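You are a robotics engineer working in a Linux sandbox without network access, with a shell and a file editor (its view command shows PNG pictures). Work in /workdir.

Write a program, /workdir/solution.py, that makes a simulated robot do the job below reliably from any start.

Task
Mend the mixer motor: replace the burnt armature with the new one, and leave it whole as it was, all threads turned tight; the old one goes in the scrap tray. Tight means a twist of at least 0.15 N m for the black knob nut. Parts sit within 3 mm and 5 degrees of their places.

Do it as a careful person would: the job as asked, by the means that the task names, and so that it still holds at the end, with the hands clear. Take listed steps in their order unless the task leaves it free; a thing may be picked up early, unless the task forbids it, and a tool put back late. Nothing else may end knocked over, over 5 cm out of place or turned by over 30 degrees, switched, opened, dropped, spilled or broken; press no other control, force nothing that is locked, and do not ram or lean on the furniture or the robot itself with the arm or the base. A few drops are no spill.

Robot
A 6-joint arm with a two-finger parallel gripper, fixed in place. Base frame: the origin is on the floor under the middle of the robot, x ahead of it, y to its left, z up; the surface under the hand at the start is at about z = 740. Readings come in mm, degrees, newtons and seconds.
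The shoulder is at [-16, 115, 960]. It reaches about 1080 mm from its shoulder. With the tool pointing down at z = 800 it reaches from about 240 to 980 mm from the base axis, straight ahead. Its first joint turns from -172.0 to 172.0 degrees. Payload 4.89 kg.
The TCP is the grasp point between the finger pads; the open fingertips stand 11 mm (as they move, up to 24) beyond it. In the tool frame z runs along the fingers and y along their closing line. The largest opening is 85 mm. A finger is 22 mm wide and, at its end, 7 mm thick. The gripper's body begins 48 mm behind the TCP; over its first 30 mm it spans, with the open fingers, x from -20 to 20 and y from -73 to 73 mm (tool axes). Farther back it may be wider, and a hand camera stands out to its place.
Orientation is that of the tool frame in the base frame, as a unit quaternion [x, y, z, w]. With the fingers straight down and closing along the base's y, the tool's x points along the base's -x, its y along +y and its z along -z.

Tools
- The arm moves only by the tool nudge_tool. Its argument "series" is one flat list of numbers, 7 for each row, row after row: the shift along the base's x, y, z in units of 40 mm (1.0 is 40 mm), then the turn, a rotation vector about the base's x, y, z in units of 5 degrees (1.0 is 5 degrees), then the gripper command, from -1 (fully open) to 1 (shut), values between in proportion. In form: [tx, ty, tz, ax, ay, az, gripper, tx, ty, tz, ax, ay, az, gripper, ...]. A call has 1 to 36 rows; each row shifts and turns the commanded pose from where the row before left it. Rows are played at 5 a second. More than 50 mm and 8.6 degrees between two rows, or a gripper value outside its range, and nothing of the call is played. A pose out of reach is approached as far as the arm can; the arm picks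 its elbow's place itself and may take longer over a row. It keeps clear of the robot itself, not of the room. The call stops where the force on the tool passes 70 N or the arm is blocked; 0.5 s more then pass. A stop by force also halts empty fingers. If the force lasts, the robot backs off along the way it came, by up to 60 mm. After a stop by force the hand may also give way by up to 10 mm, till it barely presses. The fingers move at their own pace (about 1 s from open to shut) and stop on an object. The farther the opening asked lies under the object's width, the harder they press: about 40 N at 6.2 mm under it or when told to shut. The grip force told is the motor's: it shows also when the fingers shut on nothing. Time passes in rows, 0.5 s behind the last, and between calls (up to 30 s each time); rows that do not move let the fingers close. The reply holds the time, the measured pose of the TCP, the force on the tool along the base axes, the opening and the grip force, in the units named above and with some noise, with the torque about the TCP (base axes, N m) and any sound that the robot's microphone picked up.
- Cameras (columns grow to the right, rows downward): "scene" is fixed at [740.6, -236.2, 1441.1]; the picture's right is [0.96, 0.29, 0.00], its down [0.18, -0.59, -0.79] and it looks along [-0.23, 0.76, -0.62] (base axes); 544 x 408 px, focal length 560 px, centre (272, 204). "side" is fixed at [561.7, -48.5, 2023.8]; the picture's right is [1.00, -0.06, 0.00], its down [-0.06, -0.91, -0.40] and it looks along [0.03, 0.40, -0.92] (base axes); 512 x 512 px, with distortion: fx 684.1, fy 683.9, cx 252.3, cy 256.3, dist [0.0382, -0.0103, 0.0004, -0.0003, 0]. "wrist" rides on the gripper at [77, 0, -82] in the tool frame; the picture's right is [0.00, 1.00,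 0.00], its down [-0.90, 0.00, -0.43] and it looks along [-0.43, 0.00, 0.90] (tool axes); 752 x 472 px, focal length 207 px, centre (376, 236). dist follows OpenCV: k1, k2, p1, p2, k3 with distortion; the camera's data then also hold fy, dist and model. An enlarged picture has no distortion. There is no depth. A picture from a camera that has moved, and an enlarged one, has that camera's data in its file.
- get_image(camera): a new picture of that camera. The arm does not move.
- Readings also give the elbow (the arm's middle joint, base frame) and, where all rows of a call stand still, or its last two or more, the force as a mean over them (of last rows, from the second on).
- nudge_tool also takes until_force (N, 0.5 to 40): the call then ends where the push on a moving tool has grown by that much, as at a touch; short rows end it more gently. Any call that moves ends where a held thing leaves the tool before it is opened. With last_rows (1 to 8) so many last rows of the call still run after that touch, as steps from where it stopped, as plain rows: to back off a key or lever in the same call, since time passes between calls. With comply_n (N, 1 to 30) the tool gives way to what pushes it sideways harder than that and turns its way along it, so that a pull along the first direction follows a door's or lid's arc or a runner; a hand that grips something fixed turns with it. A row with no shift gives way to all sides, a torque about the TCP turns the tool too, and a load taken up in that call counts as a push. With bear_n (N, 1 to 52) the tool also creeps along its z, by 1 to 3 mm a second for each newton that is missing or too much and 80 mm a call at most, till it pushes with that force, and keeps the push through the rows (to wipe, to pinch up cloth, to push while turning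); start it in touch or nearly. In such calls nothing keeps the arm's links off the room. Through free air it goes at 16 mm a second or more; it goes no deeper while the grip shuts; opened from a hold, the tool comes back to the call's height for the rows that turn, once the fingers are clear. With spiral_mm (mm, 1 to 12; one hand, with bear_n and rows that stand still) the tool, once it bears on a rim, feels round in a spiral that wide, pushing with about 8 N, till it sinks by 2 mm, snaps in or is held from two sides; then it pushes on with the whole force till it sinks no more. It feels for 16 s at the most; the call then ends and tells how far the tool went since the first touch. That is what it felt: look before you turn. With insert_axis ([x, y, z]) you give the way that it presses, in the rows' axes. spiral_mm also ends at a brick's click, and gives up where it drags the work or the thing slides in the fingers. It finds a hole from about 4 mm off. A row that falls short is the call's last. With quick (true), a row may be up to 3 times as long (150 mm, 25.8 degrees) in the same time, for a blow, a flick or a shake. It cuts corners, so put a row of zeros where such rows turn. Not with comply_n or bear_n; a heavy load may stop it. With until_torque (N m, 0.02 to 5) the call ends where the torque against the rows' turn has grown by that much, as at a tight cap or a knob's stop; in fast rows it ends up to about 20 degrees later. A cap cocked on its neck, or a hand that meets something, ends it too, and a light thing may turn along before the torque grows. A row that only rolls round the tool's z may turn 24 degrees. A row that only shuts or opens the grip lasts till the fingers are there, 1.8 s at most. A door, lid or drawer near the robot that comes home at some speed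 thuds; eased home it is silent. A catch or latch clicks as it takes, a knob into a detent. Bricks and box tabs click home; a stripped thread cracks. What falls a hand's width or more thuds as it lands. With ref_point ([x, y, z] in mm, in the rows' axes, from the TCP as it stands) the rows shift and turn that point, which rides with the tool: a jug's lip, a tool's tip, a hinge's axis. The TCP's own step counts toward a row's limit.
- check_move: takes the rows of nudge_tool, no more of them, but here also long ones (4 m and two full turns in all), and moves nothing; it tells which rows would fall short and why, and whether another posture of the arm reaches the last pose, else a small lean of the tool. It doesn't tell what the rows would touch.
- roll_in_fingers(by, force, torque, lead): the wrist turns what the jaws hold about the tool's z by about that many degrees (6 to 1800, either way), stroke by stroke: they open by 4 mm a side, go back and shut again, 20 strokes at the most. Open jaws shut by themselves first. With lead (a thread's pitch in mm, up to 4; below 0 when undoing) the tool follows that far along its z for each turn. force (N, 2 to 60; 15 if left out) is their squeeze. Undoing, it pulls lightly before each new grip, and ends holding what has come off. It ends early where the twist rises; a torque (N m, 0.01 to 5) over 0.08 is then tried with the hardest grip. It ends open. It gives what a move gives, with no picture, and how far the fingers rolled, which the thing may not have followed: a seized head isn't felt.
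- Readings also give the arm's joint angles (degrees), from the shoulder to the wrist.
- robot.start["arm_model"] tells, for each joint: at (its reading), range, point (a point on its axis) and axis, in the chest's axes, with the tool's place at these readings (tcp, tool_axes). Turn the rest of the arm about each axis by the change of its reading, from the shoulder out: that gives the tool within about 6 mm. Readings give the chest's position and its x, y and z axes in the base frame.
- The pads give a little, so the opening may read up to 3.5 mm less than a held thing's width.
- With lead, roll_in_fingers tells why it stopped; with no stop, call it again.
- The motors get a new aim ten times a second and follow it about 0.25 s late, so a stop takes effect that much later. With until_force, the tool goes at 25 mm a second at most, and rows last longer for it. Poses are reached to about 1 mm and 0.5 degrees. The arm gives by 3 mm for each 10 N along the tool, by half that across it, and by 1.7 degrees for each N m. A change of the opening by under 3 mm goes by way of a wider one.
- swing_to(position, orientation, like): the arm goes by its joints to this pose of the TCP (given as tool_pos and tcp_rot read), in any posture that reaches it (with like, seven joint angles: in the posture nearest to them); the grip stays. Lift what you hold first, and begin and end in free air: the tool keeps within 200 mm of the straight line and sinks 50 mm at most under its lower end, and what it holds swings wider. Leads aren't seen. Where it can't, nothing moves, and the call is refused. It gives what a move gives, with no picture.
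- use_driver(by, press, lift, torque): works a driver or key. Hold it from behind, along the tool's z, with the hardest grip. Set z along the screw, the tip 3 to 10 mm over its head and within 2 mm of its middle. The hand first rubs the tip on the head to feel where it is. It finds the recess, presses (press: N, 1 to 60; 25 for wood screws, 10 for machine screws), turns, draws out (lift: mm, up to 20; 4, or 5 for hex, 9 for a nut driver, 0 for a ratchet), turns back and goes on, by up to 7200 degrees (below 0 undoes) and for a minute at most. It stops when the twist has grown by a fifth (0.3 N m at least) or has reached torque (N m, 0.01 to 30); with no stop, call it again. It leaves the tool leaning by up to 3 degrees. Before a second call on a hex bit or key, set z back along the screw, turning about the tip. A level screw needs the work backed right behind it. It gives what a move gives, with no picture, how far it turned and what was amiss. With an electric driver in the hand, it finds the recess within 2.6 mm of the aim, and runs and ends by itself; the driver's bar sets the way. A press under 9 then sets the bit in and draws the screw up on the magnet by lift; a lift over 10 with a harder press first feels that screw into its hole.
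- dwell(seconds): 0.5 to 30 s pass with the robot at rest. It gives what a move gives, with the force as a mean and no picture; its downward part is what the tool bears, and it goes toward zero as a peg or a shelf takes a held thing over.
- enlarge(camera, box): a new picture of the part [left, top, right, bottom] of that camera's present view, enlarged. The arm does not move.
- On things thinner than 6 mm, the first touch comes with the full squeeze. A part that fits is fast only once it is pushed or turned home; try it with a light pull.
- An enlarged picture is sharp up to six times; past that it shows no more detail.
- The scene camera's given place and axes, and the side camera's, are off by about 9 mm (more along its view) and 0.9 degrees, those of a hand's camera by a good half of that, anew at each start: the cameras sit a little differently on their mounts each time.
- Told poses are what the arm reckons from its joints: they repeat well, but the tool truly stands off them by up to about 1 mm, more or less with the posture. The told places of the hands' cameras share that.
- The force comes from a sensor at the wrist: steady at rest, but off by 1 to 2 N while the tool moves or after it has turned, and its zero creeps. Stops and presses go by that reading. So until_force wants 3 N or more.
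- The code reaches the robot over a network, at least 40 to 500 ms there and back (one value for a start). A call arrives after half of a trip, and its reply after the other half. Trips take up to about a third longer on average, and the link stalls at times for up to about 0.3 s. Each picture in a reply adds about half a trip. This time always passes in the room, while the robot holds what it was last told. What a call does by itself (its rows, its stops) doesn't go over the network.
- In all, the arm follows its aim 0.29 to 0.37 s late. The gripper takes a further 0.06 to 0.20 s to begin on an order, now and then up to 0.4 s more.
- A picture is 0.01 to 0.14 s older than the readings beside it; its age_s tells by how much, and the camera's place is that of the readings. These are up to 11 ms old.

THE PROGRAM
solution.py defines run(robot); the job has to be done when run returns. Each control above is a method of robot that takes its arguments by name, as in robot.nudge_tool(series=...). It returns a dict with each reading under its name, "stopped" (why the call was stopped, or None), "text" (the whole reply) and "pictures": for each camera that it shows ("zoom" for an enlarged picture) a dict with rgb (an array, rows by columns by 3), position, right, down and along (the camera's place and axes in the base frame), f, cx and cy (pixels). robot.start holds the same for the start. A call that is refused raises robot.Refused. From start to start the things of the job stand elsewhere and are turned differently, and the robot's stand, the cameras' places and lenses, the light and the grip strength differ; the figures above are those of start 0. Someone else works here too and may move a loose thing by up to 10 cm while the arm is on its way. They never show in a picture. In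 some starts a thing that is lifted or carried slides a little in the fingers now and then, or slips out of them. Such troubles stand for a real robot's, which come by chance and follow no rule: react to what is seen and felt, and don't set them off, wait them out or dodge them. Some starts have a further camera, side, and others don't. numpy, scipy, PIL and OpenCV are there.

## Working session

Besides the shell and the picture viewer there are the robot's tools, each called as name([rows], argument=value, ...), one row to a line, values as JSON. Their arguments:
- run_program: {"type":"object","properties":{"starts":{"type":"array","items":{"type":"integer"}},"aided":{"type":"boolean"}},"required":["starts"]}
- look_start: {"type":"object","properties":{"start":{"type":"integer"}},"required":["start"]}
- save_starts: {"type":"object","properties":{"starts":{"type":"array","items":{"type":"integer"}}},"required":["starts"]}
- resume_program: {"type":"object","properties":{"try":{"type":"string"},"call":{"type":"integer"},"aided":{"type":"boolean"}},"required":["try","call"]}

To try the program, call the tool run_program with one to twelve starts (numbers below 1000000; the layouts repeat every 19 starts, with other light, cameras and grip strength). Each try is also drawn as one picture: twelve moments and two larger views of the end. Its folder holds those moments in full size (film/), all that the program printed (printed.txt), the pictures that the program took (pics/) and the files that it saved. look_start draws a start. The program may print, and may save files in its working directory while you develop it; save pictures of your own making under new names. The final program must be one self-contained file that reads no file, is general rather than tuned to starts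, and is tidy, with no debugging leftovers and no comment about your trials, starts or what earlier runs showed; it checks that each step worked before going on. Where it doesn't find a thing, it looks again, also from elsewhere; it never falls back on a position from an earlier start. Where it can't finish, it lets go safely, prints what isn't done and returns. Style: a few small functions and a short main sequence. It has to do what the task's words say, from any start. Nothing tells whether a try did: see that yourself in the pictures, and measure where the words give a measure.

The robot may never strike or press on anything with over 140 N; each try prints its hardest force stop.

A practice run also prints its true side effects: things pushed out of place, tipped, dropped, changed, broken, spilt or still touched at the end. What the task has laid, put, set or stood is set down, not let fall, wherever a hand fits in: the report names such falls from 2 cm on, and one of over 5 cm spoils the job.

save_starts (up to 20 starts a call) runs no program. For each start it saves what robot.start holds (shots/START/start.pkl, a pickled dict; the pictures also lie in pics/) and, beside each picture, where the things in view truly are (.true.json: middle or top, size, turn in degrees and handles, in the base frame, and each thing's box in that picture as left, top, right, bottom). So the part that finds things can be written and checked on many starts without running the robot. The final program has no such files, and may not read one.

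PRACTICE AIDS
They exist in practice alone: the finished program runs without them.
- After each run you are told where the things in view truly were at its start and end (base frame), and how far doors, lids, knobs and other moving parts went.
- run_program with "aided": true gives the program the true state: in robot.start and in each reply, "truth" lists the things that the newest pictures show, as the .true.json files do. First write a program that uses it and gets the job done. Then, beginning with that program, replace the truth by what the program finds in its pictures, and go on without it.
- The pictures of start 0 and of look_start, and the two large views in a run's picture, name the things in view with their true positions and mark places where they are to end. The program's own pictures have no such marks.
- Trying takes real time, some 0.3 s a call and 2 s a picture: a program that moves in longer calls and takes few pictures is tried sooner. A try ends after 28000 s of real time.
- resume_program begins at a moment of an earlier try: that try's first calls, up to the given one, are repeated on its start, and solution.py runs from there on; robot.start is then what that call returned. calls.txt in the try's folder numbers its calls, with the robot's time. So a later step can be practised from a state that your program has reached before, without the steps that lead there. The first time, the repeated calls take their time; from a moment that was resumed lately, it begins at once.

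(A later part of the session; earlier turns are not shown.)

```bash
cd /workdir && cat src/job.py dev/hooks.py dev/fast.py dev/spy.py dev/show.py dev/see.py
```

```text
# ---------------------------------------------------------------- taking and putting

def awkwardness(arm, pose):
    """Grows as the hand leans, most of all away from the robot, and as the wrist winds up."""
    lean, away = angle_between(-Z, pose[:3, 2]), -pose[:2, 2] @ unit((pose[:3, 3] - arm.base)[:2])
    if lean > 63 or abs(pose[2, 1]) > 0.35:
        return np.inf
    return lean ** 2 / 30 + 100 * max(away, 0) + 300 * abs(pose[2, 1]) + arm.wrist_turn(pose) ** 2 / 1000


def handiest(bench, thing, poses, room):
    """The least awkward of these hand poses that the arm can come down to with some room round the hand."""
    body, others = make_hand(np.eye(4), thing.width + SPREAD).skin, bench.others(thing)
    for cost, pose in sorted(((awkwardness(bench.arm, pose), pose) for pose in poses), key=lambda entry: entry[0]):
        if cost == np.inf:
            break
        points = np.vstack([moved(pose, body) + lift * Z for lift in (0, 20, 50)])
        points = points[points[:, 2] < TABLE + 140]
        if ((points[:, 2] > TABLE - 2).all() and all((other.distance(points) > room).all() for other in others)
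                and bench.arm.reaches(pose) and bench.arm.reaches(shift(100 * Z) @ pose)):
            return pose


def variants(thing, poses):
    return [pose @ turn(Z * spin) for pose in poses for spin in range(0, 360, 15 if thing.round else 360)]


def plan_grasp(bench, thing, goals):
    """A hand pose at the thing with which it can also be put at one of the goals, or None."""
    tips = np.array(list(itertools.product((-11, 11), (-19, 19), [PADS + 8])))
    upright = min(angle_between(Z, goal[:3, 2]) for goal in goals)
    options = []
    for spin, slant, sign in itertools.product(range(0, 360, 15 if thing.round else 180),
                                               (0, 10, 20, 30, 45, 60, 75, 90, 120, 135, 150), (1, -1)):
        grasp = (shift(Z * (thing.hold + 4.5 * np.sin(np.radians(slant)))) @ turn(Z * spin)
                 @ turn(Y * (180 - sign * slant)) @ shift(-PADS * Z))
        options.append((awkwardness(bench.arm, thing.pose @ grasp) + max(slant - upright, 0) ** 2 / 20, grasp))
    grasps = [grasp for cost, grasp in sorted(options, key=lambda entry: entry[0]) if cost < np.inf]
    goals = variants(thing, goals)
    for room, grasp in itertools.product(ROOMS, grasps):
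        for pose in (thing.pose, min(goals, key=lambda goal: awkwardness(bench.arm, goal @ grasp))):
            grasp = shift(pose[2, :3] * max(0, TABLE + 1 - moved(pose @ grasp, tips)[:, 2].min())) @ grasp
        if all(handiest(bench, thing, [pose @ grasp for pose in poses], room) is not None
               for poses in ([thing.pose], goals)):
            return thing.pose @ grasp


def grip(bench, thing, goals):
    """Come down over the thing, looking at it on the way, and shut the fingers on it."""
    arm, seen = bench.arm, False
    for _ in range(5):
        pose = plan_grasp(bench, thing, goals)
        if pose is None:
            raise Mishap(f"the hand can't get at the {thing.name}")
        above = shift(55 * Z) @ pose
        if seen and norm((above - arm.aim)[:3, 3]) < 15 and norm(rotvec(above @ inverse(arm.aim))) < 20:
            break
        arm.opening = 70
        bench.hop(above)
        seen = bench.check(thing)
        if not seen:
            raise Mishap(f"the {thing.name} is no longer where it was")
    arm.opening = thing.width + SPREAD
    arm.settle(shift(45 * Z) @ pose)
    if arm.go(pose, step=5, until_force=6) and arm.pose[2, 3] > pose[2, 3] + 2:
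        raise Mishap(f"the fingers met something over the {thing.name}")
    arm.settle(pose)
    arm.grip(0)
    if abs(arm.gap - thing.width) > 2.5:
        raise Mishap(f"the fingers did not get the {thing.name}")


def roll(bench, by, torque):
    """Turn the nut in the fingers till something ends that; returns what did, and how far it has turned."""
    arm, turned = bench.arm, 0
    for _ in range(6):
        arm.reading = bench.robot.roll_in_fingers(by=by, lead=float(np.sign(by) * PITCH), torque=torque)
        arm.aim, turned = arm.pose, turned + abs(arm.reading["fingers rolled"])
        arm.opening = 0 if arm.holding else arm.gap
        if arm.reading["stopped"]:
            break
    return arm.reading["stopped"] or "", turned


def take(bench, thing, goals, threaded):
    grip(bench, thing, goals)
    in_hand = inverse(bench.arm.pose) @ thing.pose
    if threaded and "still held" not in roll(bench, -1800, 0.6)[0]:
        raise Mishap(f"the {thing.name} has not come off into the fingers")
    bench.held, bench.in_hand = thing, in_hand


def aim_at(bench, goals):
    poses = [goal @ inverse(bench.in_hand) for goal in variants(bench.held, goals)]
    for room in ROOMS:
        pose = handiest(bench, bench.held, poses, room)
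        if pose is not None:
            return pose
    raise Mishap(f"the hand can't get the {bench.held.name} to its place")


def lift(bench, height):
    if bench.arm.go(shift(height * Z) @ bench.arm.aim, step=5, until_force=15):
        raise Mishap(f"the {bench.held.name} is caught")


def release(bench):
    arm, thing = bench.arm, bench.held
    thing.pose, bench.held = arm.pose @ bench.in_hand, None
    arm.grip(arm.gap + SPREAD)
    arm.go(shift(55 * Z) @ arm.aim, step=15)


def set_down(bench, goals):
    thing = bench.held
    bench.hop(shift(25 * Z) @ aim_at(bench, goals))
    bench.check_hand()
    pose = aim_at(bench, goals)
    bench.arm.go(shift(25 * Z) @ pose, shift(8 * Z) @ pose, step=10)
    if not bench.arm.go(shift(-8 * Z) @ pose, step=1.5, until_force=4) or bench.arm.pose[2, 3] > pose[2, 3] + 5:
        raise Mishap(f"the {thing.name} has not met the table where it should")
    release(bench)
    thing.pose = pose @ bench.in_hand


def insert(bench, frame, seat, heights):
    """Line the held thing up over its seat in the frame at each of these heights, and let it down onto that."""
    arm, thing = bench.arm, bench.held
    pose = aim_at(bench, [frame.pose @ seat])
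    bench.hop(shift(heights[0] * Z) @ pose)
    seat = inverse(frame.pose) @ pose @ bench.in_hand
    for height in heights:
        if arm.go(shift(height * Z) @ pose, step=5, until_force=8):
            raise Mishap(f"the {thing.name} met something over its place")
        bench.check_hand(frame)
        pose = frame.pose @ seat @ inverse(bench.in_hand)
        arm.settle(shift(height * Z) @ pose)
    arm.go(shift(-5 * Z) @ pose, step=1.5, until_force=6)
    if arm.pose[2, 3] > pose[2, 3] + 2.5:
        arm.play([arm.aim], bear_n=8, spiral_mm=4, insert_axis=[0, 0, -1])
    if abs(arm.pose[2, 3] - pose[2, 3]) > 2.5:
        arm.go(shift(heights[0] * Z) @ arm.aim, step=10)
        raise Mishap(f"the {thing.name} has not gone home")
    release(bench)
    thing.pose = frame.pose @ seat


def lay_down(bench, tray, goals):
    """Stand the slanted armature on its tip in the tray, and let it swing down in the fingers till it lies."""
    arm, thing = bench.arm, bench.held
    bench.hop(shift(70 * Z) @ aim_at(bench, [tray.pose @ goal for goal in goals]))
    if not bench.check(tray):
        raise Mishap("the tray is no longer where it was")
    bench.check_hand()
    pose = aim_at(bench, [tray.pose @ goal for goal in goals])
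    bench.hop(shift(12 * Z) @ pose)
    if not arm.go(shift(-12 * Z) @ pose, step=2.5, until_force=4):
        raise Mishap("the armature has not met the tray's floor")
    axis = (pose @ bench.in_hand)[:3, 2]
    tilts = np.radians(np.linspace(angle_between(Z, axis), 86, 12))
    heights = np.maximum(78 * np.cos(tilts) + 4 * np.sin(tilts), 52 * np.cos(tilts) + 20.5 * np.sin(tilts))
    runs = np.cumsum(heights[:-1] * np.diff(tilts))
    arm.play([shift(run * unit(axis * [1, 1, 0]) + (height - heights[0]) * Z) @ arm.aim
              for run, height in zip(runs, heights[1:])], until_force=15)
    release(bench)


# ---------------------------------------------------------------- the job

class Repair:
    def __init__(self, robot):
        self.bench = Bench(robot)
        self.frame, self.bridge, self.nuts = make_frame(), make_bridge(), [make_nut(), make_nut()]
        self.old, self.new = make_armature("burnt armature", DARK), make_armature("new armature", RED)
        self.tray, self.stand = make_tray(), Thing("armature stand", [drum((0, 18), 36, WARM)], round=True)
        self.seats = {self.bridge: shift(84 * Z), self.old: shift(10 * Z), self.new: shift(10 * Z),
                      **{nut: shift([x, 0, 108]) for nut, x in zip(self.nuts, STUDS)}}

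    def survey(self):
        bench, frame = self.bench, self.frame
        parts, nest = [self.bridge, self.old, *self.nuts], Thing("motor", walls(62, 48, 11.5, 20, WARM))
        nest.pose, self.new.pose = frame.pose, self.stand.pose @ shift(6 * Z)
        for part in parts:
            part.pose = frame.pose @ self.seats[part]
        groups, bench.things = ([self.tray], [self.stand, self.new], [nest, frame, *parts]), []
        for things, places in zip(groups, [bench.glimpse(things) for things in groups]):
            bench.find(things, places[0])
        views, ahead = [], bearing(frame.middle - bench.arm.base) - 11
        for side, stud in zip((-135, -45, 45, 135), 2 * STUDS):
            bench.hop(hand_pose(moved(frame.pose, np.array([0.6 * stud, 0, 175])), ahead + side))
            views.append(bench.look(frame.middle + 25 * Z, 68))
        if calibrate([frame, *parts], views) < LIKE:
            raise Mishap("the views of the motor don't agree")

    def free_spot(self, thing):
        """A bare place on the table between the motor and the robot."""
        bench = self.bench
        front = on_table(self.frame.middle + 130 * unit(on_table(bench.arm.base) - on_table(self.frame.middle)))
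        bench.hover(front)
        view, points, spots = bench.look(front, 220), front + grid(230, 4), front + grid(140, 10)
        busy = view.read(view.evidence(4), points[:, None], np.arange(DARK)).max(1) > 0.45
        busy |= ~view.shows(points, bench.others(thing))
        room = cKDTree(points[busy]).query(spots)[0] - thing.radius
        cost = norm(spots - front, axis=1) + norm(spots - thing.middle, axis=1) + 10 * np.maximum(50 - room, 0)
        return spots[cost.argmin()]

    def off_seat(self, thing):
        return norm((thing.pose - self.frame.pose @ self.seats[thing])[:3, 3])

    def pick_up(self, thing, goals):
        """Get the thing into the fingers so that it can go to one of the goals, if need be by way of the table."""
        bench = self.bench
        if bench.held:
            return
        if plan_grasp(bench, thing, goals) is None:
            rests = resting(thing, self.free_spot(thing), thing.rests)
            self.take_out(thing, rests)
            set_down(bench, rests)
        self.take_out(thing, goals)

    def take_out(self, thing, goals):
        mounted = self.off_seat(thing) < 8
        take(self.bench, thing, goals, mounted and thing in self.nuts)
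        lift(self.bench, 45 if mounted and thing not in self.nuts else 18)
        self.bench.check_hand()

    def park(self, thing):
        goals = [shift(self.free_spot(thing)) @ turn(Z * bearing(self.frame.pose[:3, 0]))]
        self.pick_up(thing, goals)
        set_down(self.bench, goals)
        if not self.bench.check(thing):
            raise Mishap(f"the {thing.name} does not stand where it was set down")

    def scrap(self, thing):
        bench, tray = self.bench, self.tray
        goals = [turn(Z * yaw) @ shift([-58, 0, 6]) @ turn(Y * tilt) for yaw in (0, 180) for tilt in (30, 55)]
        bench.find([tray])
        self.pick_up(thing, [tray.pose @ goal for goal in goals])
        lay_down(bench, tray, goals)
        bench.find([thing])
        if (abs(moved(inverse(tray.pose), thing.middle)) > [60, 35, 32]).any():
            raise Mishap(f"the {thing.name} does not lie in the tray")

    def mount(self, thing):
        nut = thing in self.nuts
        seat = shift(THREAD * Z * nut) @ self.seats[thing]
        self.pick_up(thing, [self.frame.pose @ seat])
        insert(self.bench, self.frame, seat, (22, 12) if nut else (52, 34) if thing is self.bridge else (118, 48))
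        if nut:
            self.tighten(thing)
        if not self.bench.check(thing, (2, 2, 5, 0, 0, 2)) or self.off_seat(thing) > 3:
            raise Mishap(f"the {thing.name} does not sit in its place")

    def tighten(self, nut):
        bench = self.bench
        grip(bench, nut, [nut.pose])
        why, turned = roll(bench, 1800, TIGHT)
        bench.arm.opening = nut.width + SPREAD
        bench.arm.go(bench.arm.aim, shift(55 * Z) @ bench.arm.aim, step=15)
        if "torque asked for" not in why or turned < 0.7 * 360 * THREAD / PITCH:
            raise Mishap("the nut has not run down and come tight")
        nut.pose = shift(-THREAD * Z) @ nut.pose

    def recover(self, thing):
        bench, arm = self.bench, self.bench.arm
        if not (bench.held and arm.holding):
            bench.others()
            bench.held = None
            arm.grip(min(85, max(arm.gap + SPREAD, 36)))
            if thing:
                bench.find([thing])
        else:
            lift(bench, 20)

    def do(self, step, *things):
        for attempt in range(ATTEMPTS):
            try:
                if attempt:
                    self.recover(*things or [None])
                return step(*things)
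            except Mishap as mishap:
                print(f"{step.__name__}: {mishap}")
        raise Mishap("gave up")


def run(robot):
    job = Repair(robot)
    try:
        job.do(job.survey)
        for thing in (*job.nuts, job.bridge):
            job.do(job.park, thing)
        job.do(job.scrap, job.old)
        job.do(job.mount, job.new)
        job.do(job.mount, job.bridge)
        for nut in job.nuts:
            job.do(job.mount, nut)
            job.do(job.tighten, nut)
    except Mishap:
        print("not done")
    job.bench.hover(job.frame.middle)


_run, _recognise, _calibrate, _do, _print = run, recognise, calibrate, Repair.do, print
SPY = []
def pp(P): return '%s tilt %.1f yaw %.1f' % (P[:3, 3].round(1), angle_between(Z, P[:3, 2]), bearing(P[:3, 0]))
def vs(t):
    c = sorted([q for q in SPY[0].truth if t.name in q['name'] and 'centre' in q], key=lambda q: norm(t.middle - q['centre']))
    return '%s tilt %.1f' % (t.middle.round(), angle_between(Z, t.pose[:3, 2])) + (' err %s t%s' % ((t.middle - c[0]['centre']).round(1), c[0]['tilt']) if c else '')
def print(*a): log('PRINT', *a); _print(*a)
def recognise(things, view, others, guesses, freedom, axes=np.eye(4)):
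    was = things[0].pose
    r = _recognise(things, view, others, guesses, freedom, axes); t = things[0]
    extra = ''
    if freedom is IN_THE_FINGERS:
        pads = axes @ shift(PADS * Z); d = inverse(pads) @ t.pose @ inverse(was) @ pads; extra = 'slide %s %s' % (d[:3, 3].round(1), rotvec(d).round(1))
    log('   SEE', SPY[0].n, t.name, '%.2f' % r, vs(t), extra)
    pickle.dump(dict(mount=view.mount, things=[(t.name, t.pose) for t in things], others=[(t.name, t.pose) for t in others], was=was, r=r), open('s%03d.pkl' % SPY[0].n, 'wb'))
    return r
def calibrate(things, views):
    r = _calibrate(things, views); log('   CAL %.2f' % r, pp(things[0].pose), views[0].mount[:3, 3], rotvec(views[0].mount)); return r
def _logged_do(self, step, *things):
    log('STEP', step.__name__, [t.name for t in things], 'frame', pp(self.frame.pose))
    pickle.dump(dict(mount=self.bench.mount, things=[(t.name, t.pose) for t in self.bench.things]), open('state%03d.pkl' % SPY[0].n, 'wb'))
    return _do(self, step, *things)
Repair.do = _logged_do
def run(robot):
    SPY.append(Spy(robot)); _run(SPY[0])
_confirm = Bench.confirm
def confirm(self, things, middle):
    r = _confirm(self, things, middle); log('   CONFIRM', r, middle.round(), vs(things[0])); return r
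Bench.confirm = confirm


_roll = roll
def roll(bench, by, torque):
    arm, sign, turned = bench.arm, np.sign(by), 0
    def spin(to, lead=0, **k):
        d = to - arm.reading['joint angles'][-1]; n = int(abs(d) / 23.9) + 1
        arm.play([shift(-Z * lead * d * t / 360) @ turn_at(arm.aim, -d * t) for t in np.arange(1, n + 1) / n], **k); return abs(d)
    def turn_at(p, d): return p @ turn(Z * -d)
    for i in range(6):
        arm.grip(36); spin(-sign * 158); arm.grip(0); turned += spin(sign * 158, PITCH)
    arm.grip(36); spin(0)
    why, more = _roll(bench, by, torque)
    return why, turned + more


import pickle
np.set_printoptions(precision=2, suppress=True, linewidth=200)
def log(*a):
    with open('log.txt', 'a') as f: f.write(' '.join(map(str, a)) + '\n')
class Spy:
    """development wrapper: logs calls, saves pictures with the state and (aided) the truth"""
    def __init__(s, robot):
        s.r = robot; s.start = robot.start; s.Refused = robot.Refused; s.state = robot.start; s.n = 0
    def __getattr__(s, name):
        def call(**k):
            r = getattr(s.r, name)(**k); s.n += 1
            if 'tool_pos' in r:
                s.state = r
                known = ('clock', 'tool_pos', 'tcp_rot', 'ft_force', 'wrist_torque', 'finger_gap', 'grasp_force', 'joint', 'elbow', 'chest', 'stopped', 'mean')
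                T = np.eye(4); T[:3, :3] = Rotation.from_quat(r['tcp_rot']).as_matrix(); h, l = heading_and_lean(T)
                log(s.n, name[:5], len(k.get('series', [])) // 7, {a: b for a, b in k.items() if a != 'series'} or '', 't', r['clock'], r['tool_pos'], 'h%.0f l%.1f' % (h, norm(l)), 'F', r['ft_force'], 'Tz', r['wrist_torque'][2], 'gap', r['finger_gap'], r['grasp_force'], 'j7', r['joint angles'][-1], (r['stopped'] or '')[:110].split(';')[0], [x for x in r['text'].split('\n') if not x.startswith(known)] or '')
            for c, p in r.get('pictures', {}).items():
                s.truth = r.get('truth') or []
                q = {a: b for a, b in p.items() if a != 'rgb'}; q['png'] = cv2.imencode('.png', p['rgb'])[1]
                pickle.dump(dict(pic=q, state={a: b for a, b in s.state.items() if a not in ('pictures', 'truth')}, truth=r.get('truth'), tag=s.tag), open(f"z{s.n:03d}_{k['camera']}.pkl", 'wb'))
                log(s.n, ' pic', k['camera'], s.tag, [(t['name'][:5], *map(int, t['centre']), int(t['yaw']), t['tilt']) for t in r.get('truth', []) if 0] or '')
            return r
        return call
    tag = ''
"""show.py run [from [to]] : compact log"""
import sys,re
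run=sys.argv[1]; a=int(sys.argv[2]) if len(sys.argv)>2 else 0; b=int(sys.argv[3]) if len(sys.argv)>3 else 10**6; n=0
for l in open(f'/workdir/runs/{run}/log.txt'):
    m=re.match(r'(\d+) ',l)
    if m: n=int(m[1])
    if not a<=n<=b: continue
    l=l.rstrip().replace('nudge ','n').replace("'until_force': ",'uf').replace('the force on the tool changed by as much as was asked','TOUCH').replace("'",'').replace(', ',',')
    l=re.sub(r' +',' ',re.sub(r'\.0\b','',l)); l=re.sub(r' t [\d.]+| Tz \S+| j7 \S+','',l)
    print(l[:230])
"""see.py run:n ... : overlay of what was recognised"""
exec(open('/workdir/dev/lib.py').read()); ims=[]
for a in sys.argv[1:]:
    run,ns=a.split(':')
    for n in map(int,ns.split(',')):
        if os.path.exists(f'/workdir/runs/{run}/s{n:03d}.pkl'):
            v,th,ot,s=seen(run,n); ims.append(draw(v,th,ot,f'{run[9:]}:{n} {likeness(th,v,ot):.2f}'))
        else: ims.append(load(glob.glob(f'/workdir/runs/{run}/z{n:03d}_*.pkl')[0]).rgb[:,:,::-1].astype(np.uint8))
sheet(ims,cols=min(len(ims),2 if len(ims)==4 else 3),k=.7)
```

```bash
cd /workdir && ls runs | tail -8; grep -n "PRINT\|STEP" runs/014_start1/log.txt | cut -c1-200; python dev/show.py 014_start1 | grep -v " pic " | awk '/STEP park \[bearing/{f=1} f' | head -60; cat dev/lib.py
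```

```text
013_start13
013_start3
013_start6
013_start8
014_start0
014_start1
014_start13
014_start8
1:STEP survey [] frame [0. 0. 0.] tilt 0.0 yaw 0.0
26:STEP park ['knob nut'] frame [467.5 454.6 740. ] tilt 0.0 yaw 134.6
77:STEP park ['knob nut'] frame [467.5 454.6 740. ] tilt 0.0 yaw 134.6
129:STEP park ['bearing bridge'] frame [467.5 454.6 740. ] tilt 0.0 yaw 134.6
146:PRINT park: stopped in row 12: the held thing left the tool; the commanded pose is now the measured one
162:PRINT park: the hand can't get at the bearing bridge
174:PRINT park: the hand can't get at the bearing bridge
186:PRINT park: the hand can't get at the bearing bridge
187:PRINT not done
STEP park [bearing bridge] frame [467.5 454.6 740. ] tilt 0 yaw 134.6
111 n15 [381.2,357.9,1040] h48 l0.3 F [-0.3,1.2,-1] gap 85.2 0
113 n14 [466.9,455.1,912.7] h-45 l0.1 F [3,-4.4,1] gap 70.4 0
 SEE 114 bearing bridge 0.81 [468. 455. 837.] tilt 0 err [-0.3 0.5 0.5] t0
115 n1 [467.3,455,903] h-45 l0.1 F [3.6,-3.4,0.9] gap 38.4 0
116 n1 [467.3,455,903] h-45 l0.1 F [3.7,-3.5,0.5] gap 38.4 0.1
117 n1 [468.4,454.4,902.3] h-45 l0.1 F [3.9,-3.6,0.2] gap 38.4 0.1
118 n1 [467.4,454.1,902.8] h-45 l0.1 F [3.7,-3.3,0.5] gap 38.4 0.1
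119 n10 {uf6} [467.7,454.2,857.4] h-45 l0.1 F [0.5,-1.2,0.4] gap 38.4 0.1
120 n1 [467.6,454.2,857.4] h-45 l0.1 F [0.8,-1.1,0.2] gap 38.4 0
121 n1 [467.6,454.2,857.5] h-45 l0.5 F [0.5,-1.6,0.3] gap 24 26.5
122 n10 {uf15} [467.9,455,902.1] h-45 l0.5 F [-0.2,1.1,-5] gap 8 26.8
 SEE 123 bearing bridge 0.71 [468. 455. 859.] tilt 0.7 err [-0.5 0.2 -0.1] t0 slide [-0.5 0.7 23. ] [0.1 0.6 0.1]
124 n15 [337.8,443.2,890.8] h-45 l1 F [-0.7,0.8,-0.6] gap 0 19.7 stopped in row 12: the held thing left the tool
PRINT park: stopped in row 12: the held thing left the tool; the commanded pose is now the measured one
125 n1 [339,443.2,891] h-45 l1 F [-0.6,0.3,0] gap 36 0
126 n15 [340.2,443,1040.5] h58 l0.3 F [-5.4,5.7,-1.4] gap 85.2 0.1
 SEE 127 bearing bridge 0.27 [340. 429. 874.] tilt 89.8 err [ 43.6 72.6 122.3] t92
 CONFIRM False [339. 443. 848.] [340. 429. 874.] tilt 89.8 err [ 43.6 72.6 122.3] t92
 SEE 129 bearing bridge 0.87 [293. 356. 747.] tilt 86.9 err [-2.7 -0.3 -5.5] t92
130 n14 [294.2,355,1040.2] h157 l0.2 F [-7.9,7.7,-2] gap 85.2 0
 CONFIRM True [299. 351. 752.] [293. 356. 745.] tilt 86.9 err [-2.7 0.2 -7. ] t92
132 n15 [382.1,357.7,1040.8] h48 l0.1 F [-5.4,5.3,-1.3] gap 85.2 0.1
134 n3 [382,357.7,1040.8] h48 l0.2 F [-5.2,5.6,-1.2] gap 85.2 0.1
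PRINT park: the hand cant get at the bearing bridge
136 n1 [382,357.7,1040.8] h48 l0.2 F [-5.2,5.2,-1.3] gap 85.2 0.1
137 n7 [294.1,356,1040.9] h57 l0.3 F [-5.4,5.2,-1.5] gap 85.2 0
 SEE 138 bearing bridge 0.81 [295. 357. 749.] tilt 91.7 err [-0.5 1.1 -3.1] t92
139 n14 [297,357.5,1040.6] h157 l0.3 F [-8.2,8.4,-1.5] gap 85.2 0.1
 CONFIRM True [293. 356. 745.] [295. 357. 750.] tilt 92 err [-0.6 0.8 -2. ] t92
141 n15 [382.5,358.5,1041] h48 l0 F [-4.8,5.2,-0.8] gap 85.2 0.1
143 n3 [382.4,358.5,1041] h48 l0 F [-5.2,5.6,-0.7] gap 85.2 0
PRINT park: the hand cant get at the bearing bridge
145 n1 [382.4,358.5,1041] h48 l0 F [-4.8,5.4,-0.6] gap 85.2 0.1
146 n7 [297.4,357.2,1040.6] h57 l0.3 F [-5.2,6.2,-0.9] gap 85.2 0
 SEE 147 bearing bridge 0.79 [296. 357. 749.] tilt 91.7 err [-0.4 1.1 -3.2] t92
148 n14 [297.2,358.2,1040.7] h157 l0.3 F [-8.1,8.5,-2] gap 85.2 0.1
 CONFIRM True [295. 357. 750.] [295. 357. 751.] tilt 92 err [-0.5 0.8 -1.5] t92
150 n15 [383.1,358.8,1040.7] h48 l0.1 F [-5.7,5,-1.5] gap 85.2 0
152 n3 [383.1,358.9,1040.7] h48 l0.1 F [-5.3,5.2,-1.3] gap 85.2 0.1
PRINT park: the hand cant get at the bearing bridge
PRINT not done
154 n9 [469.6,455.8,1040.2] h48 l0.2 F [-5.6,4.5,-1.6] gap 85.2 0.1
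import pickle, glob, json, time, sys, os
for f in ('geom','things','arm','vision','bench','job'): exec(open(f'/workdir/src/{f}.py').read())
np.set_printoptions(precision=2, suppress=True, linewidth=200)
def campose(p):
    C = shift(p['position']); C[:3,:3] = Rotation.from_matrix(np.c_[p['right'], p['down'], p['along']]).as_matrix(); return C
def toolpose(s):
    T = shift(s['tool_pos']); T[:3,:3] = Rotation.from_quat(s['tcp_rot']).as_matrix(); return T
NOM = shift([76.9, 0, -81.5]) @ turn(Z * 90) @ turn(X * -25.5)
def load(f, mount=None):
    d = pickle.load(open(f,'rb')); p = d['pic']; s = d['state']
    if 'rgb' not in p: p['rgb'] = cv2.imdecode(p['png'],1)
    hand = make_hand(toolpose(s), s['finger_gap'])
    if 'wrist' in f: hand.solids = hand.solids[:-2]
    v = View(p, np.eye(4) if mount is None else mount, hand); v.tag = d.get('tag'); v.truth = d.get('truth'); v.tool = toolpose(s); v.d = d
    return v
def truth(tr, name):
    return [t for t in tr if t['name']==name]
def draw(v, things, others=(), text='', colour=(0,255,0), im=None):
    if im is None: im = v.rgb[:,:,::-1].astype(np.uint8).copy()
    for a in v.pixels(seen_edges(things, v, others)[:,:3]): cv2.circle(im,(int(a[0]*16),int(a[1]*16)),14,colour,-1,cv2.LINE_AA,4)
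    cv2.putText(im,text,(5,22),0,.7,(0,255,255),2); return im
def sheet(ims, f='/tmp/b.png', cols=3, k=.75):
    ims=[cv2.resize(i,(int(752*k),int(472*k)),interpolation=cv2.INTER_AREA) for i in ims]; ims+=[ims[0]*0]*(-len(ims)%cols)
    cv2.imwrite(f,np.vstack([np.hstack(ims[i:i+cols]) for i in range(0,len(ims),cols)]))
def motor():
    m=[make_frame(), make_bridge(), make_nut(), make_nut(), make_armature('old',DARK)]
    for t,p in zip(m[1:],([0,0,84],[40,0,108],[-40,0,108],[0,0,10])): t.pose=shift(p)
    return m
def supply():
    s=[Thing('stand',[drum((0,18),36,WARM)],round=True), make_armature('new',RED)]; s[1].pose=shift(6*Z); return s
def tray(): return [Thing('tray', walls(84,46.5,2,29.5,RED)+[block((-84,84),(-46.5,46.5),(0,3),RED)])]
def at(tr,name,i=0):
    t=truth(tr,name); return np.array(t[i].get('centre',t[i].get('top'))) if t else np.full(3,np.nan)
def make(name, pose):
    t = {'motor frame':make_frame,'bearing bridge':make_bridge,'knob nut':make_nut,'scrap tray':make_tray,'burnt armature':lambda:make_armature(name,DARK),'new armature':lambda:make_armature(name,RED),
         'armature stand':lambda:Thing(name,[drum((0,18),36,WARM)],round=True),'motor':lambda:Thing(name,walls(62,48,11.5,20,WARM))}[name]()
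    t.pose=pose; return t
def seen(run,n):
    s=pickle.load(open(f'/workdir/runs/{run}/s{n:03d}.pkl','rb')); v=load(f'/workdir/runs/{run}/z{n:03d}_wrist.pkl',s['mount'])
    return v,[make(*t) for t in s['things']],[make(*t) for t in s['others']],s
```

```bash
cd /workdir && python dev/show.py 014_start8 | grep -v " pic " | awk '/STEP park \[bearing/{f=1} /STEP scrap/{f=0} /STEP mount \[bearing/{f=1} /STEP mount \[knob/{f=0} f' | cut -c1-170; echo; python dev/show.py 014_start13 | grep -v " pic " | grep -B22 -A22 "has not gone home" | cut -c1-250
```

```text
STEP park [bearing bridge] frame [503.6 559.6 740. ] tilt 0 yaw 134.9
112 n15 [422.9,457.1,1040.2] h51 l0.1 F [-1.2,-0.3,1.7] gap 85.2 0
114 n14 [502.9,559.9,912.5] h-46 l0.3 F [3.4,-6.3,-3.9] gap 70.5 0
 SEE 115 bearing bridge 0.84 [504. 559. 837.] tilt 0 err [-0.3 -0.6 0.5] t0
116 n1 [504,559.2,902.5] h-45 l0.3 F [3.2,-6.2,-3.5] gap 38.4 0.1
117 n1 [503.1,559.7,902.7] h-45 l0.3 F [3.4,-6.5,-3.2] gap 38.4 0
118 n1 [503.9,559.2,902.6] h-45 l0.4 F [3,-7,-3.7] gap 38.4 0.2
119 n10 {uf6} [504,559.1,857.9] h-45 l0.4 F [-0.2,0.8,-1] gap 38.4 0
120 n1 [504.1,559.1,858] h-45 l0.4 F [-0.3,0.9,-1.2] gap 38.4 0.1
121 n1 [504.1,559.1,858.1] h-45 l0.3 F [0.7,1.1,-0.9] gap 24 30.9
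122 n10 {uf15} [504,559,902.9] h-45 l0.4 F [-0.5,-0.5,-0.8] gap 24 30.5
 SEE 123 bearing bridge 0.91 [504. 559. 882.] tilt 0.1 err [ 0.7 -1.1 0.4] t0 slide [ 0.3 -0.6 0. ] [-0.1 -0.1 -0.3]
124 n15 [323.8,527.7,799.3] h-45 l0.7 F [0,-0.3,-0.3] gap 24 30.8
 SEE 125 bearing bridge 0.89 [324. 528. 779.] tilt 0.7 err [ 0.7 -0.3 -0.5] t0 slide [-0.1 0. 0.2] [-0. 0.7 0. ]
126 n3 [323.8,527.7,782.7] h-45 l0.8 F [-0.1,-0.6,-0.5] gap 24 31.1
127 n11 {uf4} [324.2,527.7,774.5] h-45 l0.7 F [0.2,0.3,1.1] gap 24 31.3 stopped in row 8: TOUCH
128 n1 [324.2,527.7,774.5] h-45 l0.8 F [-0.1,0.4,0.6] gap 38.1 0.1
129 n4 [324,527.7,829.7] h-45 l0.8 F [0,-0.2,0.5] gap 38.1 0
 SEE 130 bearing bridge 0.92 [324. 528. 754.] tilt 0 err [-0.2 -0.3 0.5] t0
STEP mount [bearing bridge] frame [504. 559.3 740. ] tilt 0 yaw 135
180 n25 [323.7,527.6,828.7] h135 l0.1 F [-4.1,10.2,8.6] gap 69.6 0.1
 SEE 181 bearing bridge 0.91 [324. 528. 753.] tilt 0 err [-0.4 -0.3 0.5] t0
182 n1 [323.9,527.5,818.9] h135 l0.2 F [-5.1,9.1,9.1] gap 37.5 0.1
183 n10 {uf6} [323.9,527.4,774] h135 l0.2 F [0,0.7,-0.1] gap 37.5 0
184 n1 [323.9,527.4,774.1] h135 l0.2 F [0.2,0.9,-0.3] gap 37.5 0.1
185 n1 [323.9,527.5,773.5] h135 l0.2 F [0.3,1,0.1] gap 0 25.1
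PRINT mount: the fingers did not get the bearing bridge
186 n1 [323.6,527.3,773.4] h135 l0.2 F [0.4,1.3,0.2] gap 36 0
187 n18 [323.4,527.8,1039.5] h63 l0.1 F [2.4,-2.6,-3.9] gap 85.2 0.1
 SEE 188 bearing bridge 0.06 [325. 546. 725.] tilt 1.8 err [-53.1 -19.7 -28.2] t0
 CONFIRM False [324. 528. 753.] [325. 546. 725.] tilt 1.8 err [-53.1 -19.7 -28.2] t0
 SEE 190 bearing bridge 0.65 [381. 569. 753.] tilt 21.6 err [ 3.3 3.5 -0.4] t0
191 n14 [381.1,569.6,1039.6] h160 l0.1 F [0.4,1.6,0] gap 85.2 0.1
 CONFIRM True [376. 564. 753.] [378. 566. 753.] tilt 0.1 err [-0.3 -0.3 0.4] t0
193 n14 [377.4,566.3,828.6] h133 l0.1 F [1,0.9,0.2] gap 70.5 0.1
 SEE 194 bearing bridge 0.93 [378. 565. 753.] tilt 0.1 err [-0. -0.6 0.4] t0
195 n1 [378,566.1,818.3] h133 l0.1 F [0.8,1,-0.5] gap 38.4 0
196 n1 [378,566.1,818.4] h133 l0.1 F [0.5,0.8,-0.1] gap 38.4 0.1
197 n1 [378,565,818.3] h134 l0.3 F [0.6,0.7,0.1] gap 38.4 0
198 n10 {uf6} [378.5,565.3,773.7] h134 l0.3 F [0,0.4,-0.9] gap 38.4 0.1
199 n1 [378.4,565.3,773.8] h134 l0.3 F [0,0.3,-0.5] gap 38.4 0
200 n1 [378.5,565.3,773.8] h134 l0.3 F [-0.2,0.2,-0.4] gap 24 30.4
201 n4 {uf15} [378.1,565.1,791.3] h134 l0.3 F [-0.3,-0.3,-0.8] gap 24 30.9
 SEE 202 bearing bridge 0.90 [378. 565. 771.] tilt 0.4 err [-0.4 0.1 0.1] t0 slide [ 0.1 -1. 0.2] [-0.2 0.2 -0.6]
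203 n27 [503.7,561.1,909.8] h-45 l0.4 F [6.7,-9.7,-11.3] gap 24 30.8
204 n1 {uf8} [503.6,561.3,909.7] h-45 l0.4 F [-0.1,0.2,-1] gap 24 31.1
 SEE 205 bearing bridge 0.92 [504. 560. 890.] tilt 0.2 err [ 0.8 -0.6 0.6] t1 slide [ 0.2 -0.1 -0.3] [ 0.1 -0.2 0.1]
206 n1 [503.6,561.3,909.7] h-45 l0.4 F [-0.1,0,-0.8] gap 24 30.6
207 n1 [504.7,559,909.5] h-45 l0.3 F [0.5,0.2,-1] gap 24 31.2
208 n1 [504.7,559,909.5] h-45 l0.3 F [0.6,0.2,-1.2] gap 24 30.9
209 n1 [504.5,560.4,910.1] h-46 l0.8 F [0.1,-0.2,-1.4] gap 24 30.8
210 n4 {uf8} [504.5,560.5,891.5] h-45 l0.3 F [-0.2,0.1,-0.1] gap 24 31
 SEE 211 bearing bridge 0.93 [505. 560. 871.] tilt 0.3 err [ 0.8 -0.5 0.3] t0 slide [-0.1 0. 0.1] [ 0.1 -0.3 0. ]
212 n1 [504.5,560.5,891.5] h-45 l0.3 F [0,0.4,0.3] gap 24 30.7
213 n1 [504.7,559,892] h-45 l0.8 F [0.5,0.3,-0.2] gap 24 31
214 n1 [504.5,559,891.2] h-46 l0.8 F [0,0.3,-0.3] gap 24 30.8
215 n1 [505,560,892.1] h-45 l0.3 F [-0.4,-0.1,-0.2] gap 24 31.1
216 n27 {uf6} [504.8,560.1,857.9] h-45 l0.4 F [0.6,0.3,0.5] gap 24 30.8 stopped in row 27: TOUCH
217 n1 [504.8,560.1,857.9] h-45 l0.4 F [0.5,0.1,0.1] gap 38.1 0.2
218 n4 [504.8,560.3,913.2] h-45 l0.8 F [1.3,0.2,0] gap 38.1 0
 SEE 219 bearing bridge 0.81 [505. 559. 837.] tilt 0 err [ 0.1 -0.5 0.2] t0

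198 n1 [680.6,453.5,858] h-45 l0.8 F [-0.1,0.2,0.3] gap 38.1 0
199 n4 [680.6,453.5,913.3] h-45 l0.7 F [-0.1,0.2,-0.2] gap 38.1 0
 SEE 200 bearing bridge 0.85 [681. 453. 837.] tilt 0 err [ 0.3 -0.8 0.1] t0
STEP mount [knob nut] frame [680.5 452.7 740. ] tilt 0 yaw 135.2
201 n12 [573.5,376,823.9] h30 l0.4 F [1.5,-0.5,1.9] gap 69.9 0
 SEE 202 knob nut 0.84 [573. 375. 750.] tilt 0 err [-0.8 -1. -0. ] t0
203 n1 [573,375.6,813.4] h30 l0.4 F [1.8,0.1,1.7] gap 38.1 0.1
204 n1 [572.9,374.8,813.7] h30 l0.4 F [1.8,0,1.9] gap 38.1 0
205 n10 {uf6} [573.2,374.6,768.5] h30 l0.4 F [0.1,0,0.1] gap 38.1 0.1
206 n1 [573.1,374.6,768.5] h30 l0.4 F [0,-0.1,0.3] gap 38.1 0.1
207 n1 [573.1,374.6,768.6] h30 l0.4 F [-0.1,0,0.4] gap 24.8 38.5
208 n4 {uf15} [572.9,374.6,786.6] h30 l0.4 F [-0.3,-0.5,-1.5] gap 24.8 38.6
 SEE 209 knob nut 0.96 [575. 376. 766.] tilt 1.4 err [ 1.7 0.6 -2.3] t1 slide [-2. -0.2 2.1] [0. 1.3 0. ]
210 n15 [649.3,480.3,905.9] h15 l2.1 F [-0.4,0.1,-0.8] gap 24.8 38.5
211 n1 {uf8} [649.3,480.2,906] h15 l2.1 F [0,0.1,0.1] gap 24.8 38.6
 SEE 212 knob nut 0.94 [652. 481. 885.] tilt 1.2 err [ 2. -0.4 -2.7] t2 slide [ 0. -0. 0.] [ 0.1 -0.7 -0. ]
213 n1 [649.4,480.2,905.9] h15 l1.2 F [0.1,-0.3,-0.3] gap 24.8 39.3
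214 n3 {uf8} [649.8,480.3,896.1] h15 l1.2 F [0.2,0.1,0.7] gap 24.8 39
 SEE 215 knob nut 0.93 [652. 481. 876.] tilt 0.2 err [ 2.3 -0.2 -2.5] t1 slide [-0. -0. 0.] [ 0. 0. -0.]
216 n1 [649.7,480.3,896.3] h15 l1.2 F [0,0.1,0.5] gap 24.8 38.6
217 n12 {uf6} [650.7,481.2,881.1] h15 l1.3 F [4.3,2,-0.4] gap 24.8 39.6 stopped in row 12: TOUCH
218 n3 [649.2,480.9,902.8] h15 l1.3 F [0,0.3,-1.3] gap 24.8 38.5
PRINT mount: the knob nut has not gone home
219 n5 {uf15} [649.1,480.7,923.1] h15 l1.3 F [-0.1,-0.3,-0.2] gap 24.8 39
220 n3 [648.5,479.6,905.7] h15 l0.9 F [-0.1,0.2,0.9] gap 24.8 38.7
221 n1 {uf8} [648.4,479.7,905.8] h15 l0.9 F [0.4,-0.1,-0.4] gap 24.8 38.8
 SEE 222 knob nut 0.95 [650. 480. 886.] tilt 1.2 err [ 0.9 -0. -1. ] t0 slide [ 0.6 -0. -1.1] [-0. 1.1 0. ]
223 n1 [647.8,480.6,904.7] h15 l1.9 F [0.1,0.2,-0.4] gap 24.8 38.8
224 n1 [649.1,479.9,904.6] h15 l1.9 F [-0.4,-0.1,-0.4] gap 24.8 38.3
225 n1 [649,480.7,904.7] h15 l1.9 F [-0.1,-0.2,0] gap 24.8 38.7
226 n3 {uf8} [648.6,480.9,894.6] h15 l1.9 F [0.1,-0.1,-0.2] gap 24.8 38.6
 SEE 227 knob nut 0.94 [651. 481. 875.] tilt 0.4 err [ 1. -0.9 -1. ] t1 slide [-0.1 0. 0.1] [ 0. 0.1 -0. ]
228 n1 [649.5,480.8,894.8] h15 l2.3 F [0.1,-0.1,0] gap 24.8 38.7
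229 n12 {uf6} [650.3,481.3,880.9] h15 l2.4 F [0.6,0.9,-0.4] gap 24.8 39 stopped in row 12: TOUCH
230 n1 [649.6,480.2,881] h15 l2.4 F [0,-0.1,-0.3] gap 39.2 0
231 n4 [649.3,480,936.2] h15 l2.4 F [0,0.3,-1.5] gap 39.2 0.1
232 n5 [650.7,480.7,937.2] h0 l0.2 F [-0.2,-0.1,-1.3] gap 70.5 0
 SEE 233 knob nut 0.89 [651. 481. 863.] tilt 0 err [ 0.3 -0.5 0. ] t0
234 n1 [650.8,480.8,926.9] h0 l0.2 F [0.2,0.2,-0.6] gap 38.3 0
235 n1 [650.7,480.8,926.9] h0 l0.2 F [0,0.4,-0.8] gap 38.3 0.1
236 n1 [651.3,482,926.9] h0 l0.2 F [0,-0.1,-1] gap 38.3 0.1
237 n1 [651.4,482,927] h0 l0.2 F [0,-0.2,-1.1] gap 38.3 0
238 n10 {uf6} [651.5,481.3,881.5] h1 l0.2 F [0.1,0.5,0.6] gap 38.3 0
239 n1 [651.5,481.3,881.8] h1 l0.2 F [0,0.3,0.2] gap 38.3 0.1
240 n1 [651.4,481.5,881.8] h1 l0.2 F [0,0.5,0.2] gap 24 38.7
```

```bash
cd /workdir && python dev/see.py 014_start13:202,209,215,227 && grep -h "SEE.*slide" runs/01[234]_*/log.txt | grep "knob nut" | awk '{$1="";print}' | cut -c1-130 | head -70
```

```text
 knob nut 0.93 [474.3 587.3 871.4] tilt 1.2 yaw -27.2 mid [474.1 587.3 881.4] slide [-1.2 0.7 2.8] [ 0.2 1.4 -0. ]
 knob nut 0.95 [423.1 457.2 765.7] tilt 0.7 yaw 179.6 mid [423.2 457.3 775.7] slide [ 0.5 -0.5 0. ] [-0. 0.7 0. ]
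 knob nut 0.92 [529.9 530.2 870.2] tilt 1.3 yaw -36.0 mid [529.7 530.1 880.2] slide [-2.7 0.6 4.1] [ 0.1 1.3 -0. ]
 knob nut 0.92 [492. 406.7 766.3] tilt 1.2 yaw 164.7 mid [492.2 406.8 776.3] slide [ 1. -0.6 -0.4] [-0.1 1.1 0. ]
 66 knob nut 0.98 [547. 377. 863.] tilt 3.1 err [1.4 0.5 0.2] t0 slide [ 0.8 0. 26.8] [-0. 3. 0.]
 68 knob nut 0.37 [504. 295. 799.] tilt 54.6 err [-42. -80.9 -63.9] t0 slide [-18.2 -0.1 -10.3] [ -0. -54.7 -0. ]
 73 knob nut 0.30 [497. 291. 806.] tilt 56.6 err [-49. -84.6 -57.4] t0 slide [ -9.8 0.1 -16.7] [ 0. -56.4 0. ]
 78 knob nut 0.35 [503. 295. 800.] tilt 54.9 err [-42.9 -81.3 -62.8] t0 slide [-17. -0. -11.5] [ 0. -54.8 0. ]
 83 knob nut 0.34 [500. 293. 803.] tilt 55.8 err [-45.9 -83. -60.2] t0 slide [-13.7 0.1 -13.7] [ 0. -55.6 0. ]
 55 knob nut 0.99 [440. 483. 863.] tilt 4.1 err [0.2 1. 0.1] t0 slide [ 1.6 0.3 26.9] [0. 4.7 0. ]
 57 knob nut 0.39 [415. 378. 800.] tilt 56.4 err [-80.6 -47.7 -58.1] t0 slide [-17. 0. -10.] [ 0. -56.5 0. ]
 62 knob nut 0.38 [415. 379. 801.] tilt 58.1 err [-81.4 -47.1 -56.6] t0 slide [-15.2 -0.5 -10.2] [ -0. -58.3 -0. ]
 67 knob nut 0.40 [413. 379. 802.] tilt 59.2 err [-82.7 -47. -55.9] t0 slide [-13.7 -0.4 -11. ] [ -0. -59.2 -0. ]
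 72 knob nut 0.29 [406. 375. 808.] tilt 58.4 err [-89.6 -50.5 -50.4] t0 slide [ -6.4 -0.5 -16.8] [ -0. -58.3 -0. ]
 58 knob nut 0.97 [653. 482. 864.] tilt 4.2 err [ 1.2 -0.4 0.8] t0 slide [-0.2 0.3 26. ] [0. 4. 0.]
 60 knob nut 0.32 [608. 396. 799.] tilt 56.8 err [-44.4 -86.2 -63.5] t0 slide [-14.9 -0.1 -8.6] [ -0. -56.9 -0. ]
 65 knob nut 0.27 [602. 393. 804.] tilt 48.2 err [-49.9 -89.4 -59.5] t0 slide [-11.6 -0.1 -17.1] [ -0. -48.3 -0. ]
 70 knob nut 0.35 [608. 396. 800.] tilt 56.6 err [-44.4 -86.2 -63.3] t0 slide [-15.2 0.1 -8.9] [ 0. -57. 0.]
 75 knob nut 0.35 [608. 396. 799.] tilt 56.7 err [-44.4 -86.1 -63.5] t0 slide [-15.2 0. -9.1] [ 0. -56.9 -0. ]
 66 knob nut 0.99 [510. 411. 862.] tilt 2.7 err [ 0.2 -0.3 -0.5] t0 slide [ 1.2 0.3 27.8] [ 0. 2.7 -0. ]
 68 knob nut 0.35 [475. 325. 800.] tilt 55.8 err [-35.5 -86.3 -63.4] t0 slide [-18.6 0.1 -9.6] [ 0. -55.9 0. ]
 73 knob nut 0.35 [471. 323. 802.] tilt 55.0 err [-38.9 -88.5 -60.7] t0 slide [-15.7 0.1 -12.2] [ 0. -55. 0.]
 78 knob nut 0.39 [475. 325. 799.] tilt 56.0 err [-35.3 -86.4 -64.1] t0 slide [-19.8 0.2 -8.2] [ 0. -55.8 0. ]
 83 knob nut 0.34 [476. 325. 798.] tilt 56.4 err [-90.9 -30.3 -59.6] t0 slide [-20.8 -0.1 -6.9] [ -0. -56.2 -0. ]
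 62 knob nut 0.98 [546. 446. 864.] tilt 3.9 err [ 0.2 -0.6 0.7] t0 slide [ 1.9 0.1 27.3] [-0. 4.3 0. ]
 64 knob nut 0.38 [511. 360. 795.] tilt 56.5 err [-91.2 -30.3 -62.6] t0 slide [-20.5 0. -5.4] [ 0. -56.7 0. ]
 69 knob nut 0.29 [500. 354. 803.] tilt 47.3 err [-45.7 -93.2 -59.5] t0 slide [-12.3 0.1 -17.2] [ 0. -47.3 0. ]
 74 knob nut 0.31 [508. 358. 797.] tilt 52.5 err [-94. -31.7 -60.9] t0 slide [-18.4 0. -8.3] [ 0. -52.7 0. ]
 79 knob nut 0.25 [504. 356. 800.] tilt 52.7 err [-41.5 -90.6 -63.4] t0 slide [-15.4 0. -11.2] [ 0. -52.9 0. ]
 59 knob nut 0.99 [475. 588. 863.] tilt 0.6 err [ 0.2 -0.5 0. ] t0 slide [ 0.6 -0.4 27.2] [-0. 0.4 -0. ]
 61 knob nut 0.30 [454. 489. 799.] tilt 53.2 err [-77.9 -42.7 -59.2] t0 slide [-19.5 -0.1 -11.9] [ 0. -53.3 0. ]
 66 knob nut 0.25 [451. 487. 803.] tilt 52.7 err [-81.4 -45.3 -55.3] t0 slide [-15.6 0.1 -15.8] [ 0. -52.6 0. ]
 71 knob nut 0.30 [452. 487. 802.] tilt 52.1 err [-80.1 -45.1 -56.3] t0 slide [-16.5 -0.1 -14.8] [ -0. -52. -0.]
 76 knob nut 0.26 [454. 490. 799.] tilt 54.4 err [-77.9 -42.1 -59. ] t0 slide [-19.4 0. -11. ] [ -0. -54.3 -0. ]
 66 knob nut 0.98 [546. 377. 884.] tilt 2.0 err [-0.1 -0.1 -1.3] t0 slide [-0.6 -0.2 5.2] [ 0. 2.2 -0. ]
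 68 knob nut 0.94 [467. 276. 773.] tilt 0.3 err [ 2.5 1.5 -2.5] t2 slide [-0.9 -0.1 1.3] [-0. -0.4 0. ]
 113 knob nut 0.92 [600. 321. 882.] tilt 0.9 err [-2.6 0.7 -3.8] t1 slide [-2.6 -0.1 7.8] [0. 0.7 0. ]
 115 knob nut 0.88 [536. 213. 776.] tilt 1.0 err [ 1.9 0.5 -1.6] t1 slide [ 1.5 0.1 -1.9] [0. 1.2 0. ]
 222 knob nut 0.96 [465. 274. 766.] tilt 1.8 err [ 1.4 0.5 -1.9] t0 slide [-0.7 -0.2 1.3] [ 0.1 1.8 -0. ]
 225 knob nut 0.91 [549. 377. 885.] tilt 1.1 err [ 2.2 0.9 -3. ] t2 slide [-0.6 -0. 0.8] [ 0. -1.1 0. ]
 228 knob nut 0.92 [547. 376. 876.] tilt 0.3 err [ 1.3 0.5 -2. ] t1 slide [ 0.6 0. -0.8] [ 0.1 0.4 -0. ]
 56 knob nut 0.96 [437. 482. 882.] tilt 1.1 err [-3. -0.9 -2.7] t0 slide [-2.6 0.2 7.4] [ 0.1 1.6 -0. ]
 58 knob nut 0.93 [380. 357. 775.] tilt 0.7 err [ 1. 2.2 -2.8] t1 slide [ 0.6 0. -0.7] [ 0. 0.8 -0. ]
 103 knob nut 0.96 [494. 426. 883.] tilt 1.3 err [-2. 0.2 -2.8] t0 slide [-2.1 0.2 6.6] [ 0.1 1.3 -0. ]
 105 knob nut 0.90 [450. 307. 776.] tilt 1.7 err [ 0.7 0.9 -1.4] t1 slide [ 1. 0. -1.3] [-0. 1.4 0. ]
 56 knob nut 1.00 [650. 481. 884.] tilt 1.7 err [-0.8 -0.7 -1.7] t0 slide [-2. 0.1 6.2] [-0. 1.2 -0. ]
 58 knob nut 0.93 [575. 376. 775.] tilt 0.2 err [ 1.1 -0.3 -2.4] t1 slide [-0.3 -0. 0.5] [0. 0. 0.]
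 103 knob nut 0.99 [707. 425. 884.] tilt 2.0 err [-0.6 -0.9 -2.5] t0 slide [-1. 0.2 5.9] [ 0. 1.3 -0. ]
 105 knob nut 0.93 [644. 316. 776.] tilt 0.8 err [ 1. -0.3 -1.3] t2 slide [ 0.5 0. -0.6] [ 0.1 0.7 -0. ]
 209 knob nut 0.96 [575. 376. 766.] tilt 1.4 err [ 1.7 0.6 -2.3] t1 slide [-2. -0.2 2.1] [0. 1.3 0. ]
 212 knob nut 0.94 [652. 481. 885.] tilt 1.2 err [ 2. -0.4 -2.7] t2 slide [ 0. -0. 0.] [ 0.1 -0.7 -0. ]
 215 knob nut 0.93 [652. 481. 876.] tilt 0.2 err [ 2.3 -0.2 -2.5] t1 slide [-0. -0. 0.] [ 0. 0. -0.]
 222 knob nut 0.95 [650. 480. 886.] tilt 1.2 err [ 0.9 -0. -1. ] t0 slide [ 0.6 -0. -1.1] [-0. 1.1 0. ]
 227 knob nut 0.94 [651. 481. 875.] tilt 0.4 err [ 1. -0.9 -1. ] t1 slide [-0.1 0. 0.1] [ 0. 0.1 -0. ]
 357 knob nut 0.95 [645. 316. 767.] tilt 0.6 err [ 0.8 -0. -1.3] t0 slide [-0.9 -0.1 1.4] [ 0. 0.6 -0. ]
 360 knob nut 0.90 [709. 424. 884.] tilt 0.6 err [ 1. -0.7 -2. ] t1 slide [-0.2 0. 0.2] [ 0.1 0.5 -0. ]
 366 knob nut 0.90 [708. 425. 874.] tilt 0.4 err [ 1. -0.9 -1.8] t1 slide [-0. 0. -0.] [ 0.1 0.2 -0. ]
 59 knob nut 0.91 [474. 587. 884.] tilt 1.8 err [-0.9 -0.7 -2.5] t0 slide [-1.9 -0.4 6.8] [-0. 1.7 0. ]
 61 knob nut 0.92 [424. 458. 775.] tilt 0.1 err [ 1.5 0.9 -3.3] t2 slide [-0.6 -0.1 0.9] [-0.1 -0.1 0. ]
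 104 knob nut 0.96 [531. 530. 884.] tilt 1.9 err [-1.4 -0.6 -2.2] t0 slide [-0.9 -0.7 6.3] [-0.1 1.9 0. ]
 106 knob nut 0.93 [493. 407. 775.] tilt 0.1 err [ 2. 0.5 -2.7] t2 slide [-0.1 -0. 0.3] [ 0. 0.1 -0. ]
 227 knob nut 0.90 [422. 457. 766.] tilt 2.1 err [ 1. 1. -2.] t0 slide [-2. -0.7 2.4] [-0. 2.1 -0. ]
 230 knob nut 0.90 [474. 588. 886.] tilt 0.3 err [ 1.4 -0.5 -2.2] t2 slide [ 0.1 -0.1 -0.1] [ 0. -0. -0.]
 235 knob nut 0.92 [476. 589. 874.] tilt 0.9 err [ 2.5 0.8 -3.5] t2 slide [-1. 0. 1.2] [ 0. -0.8 -0. ]
```

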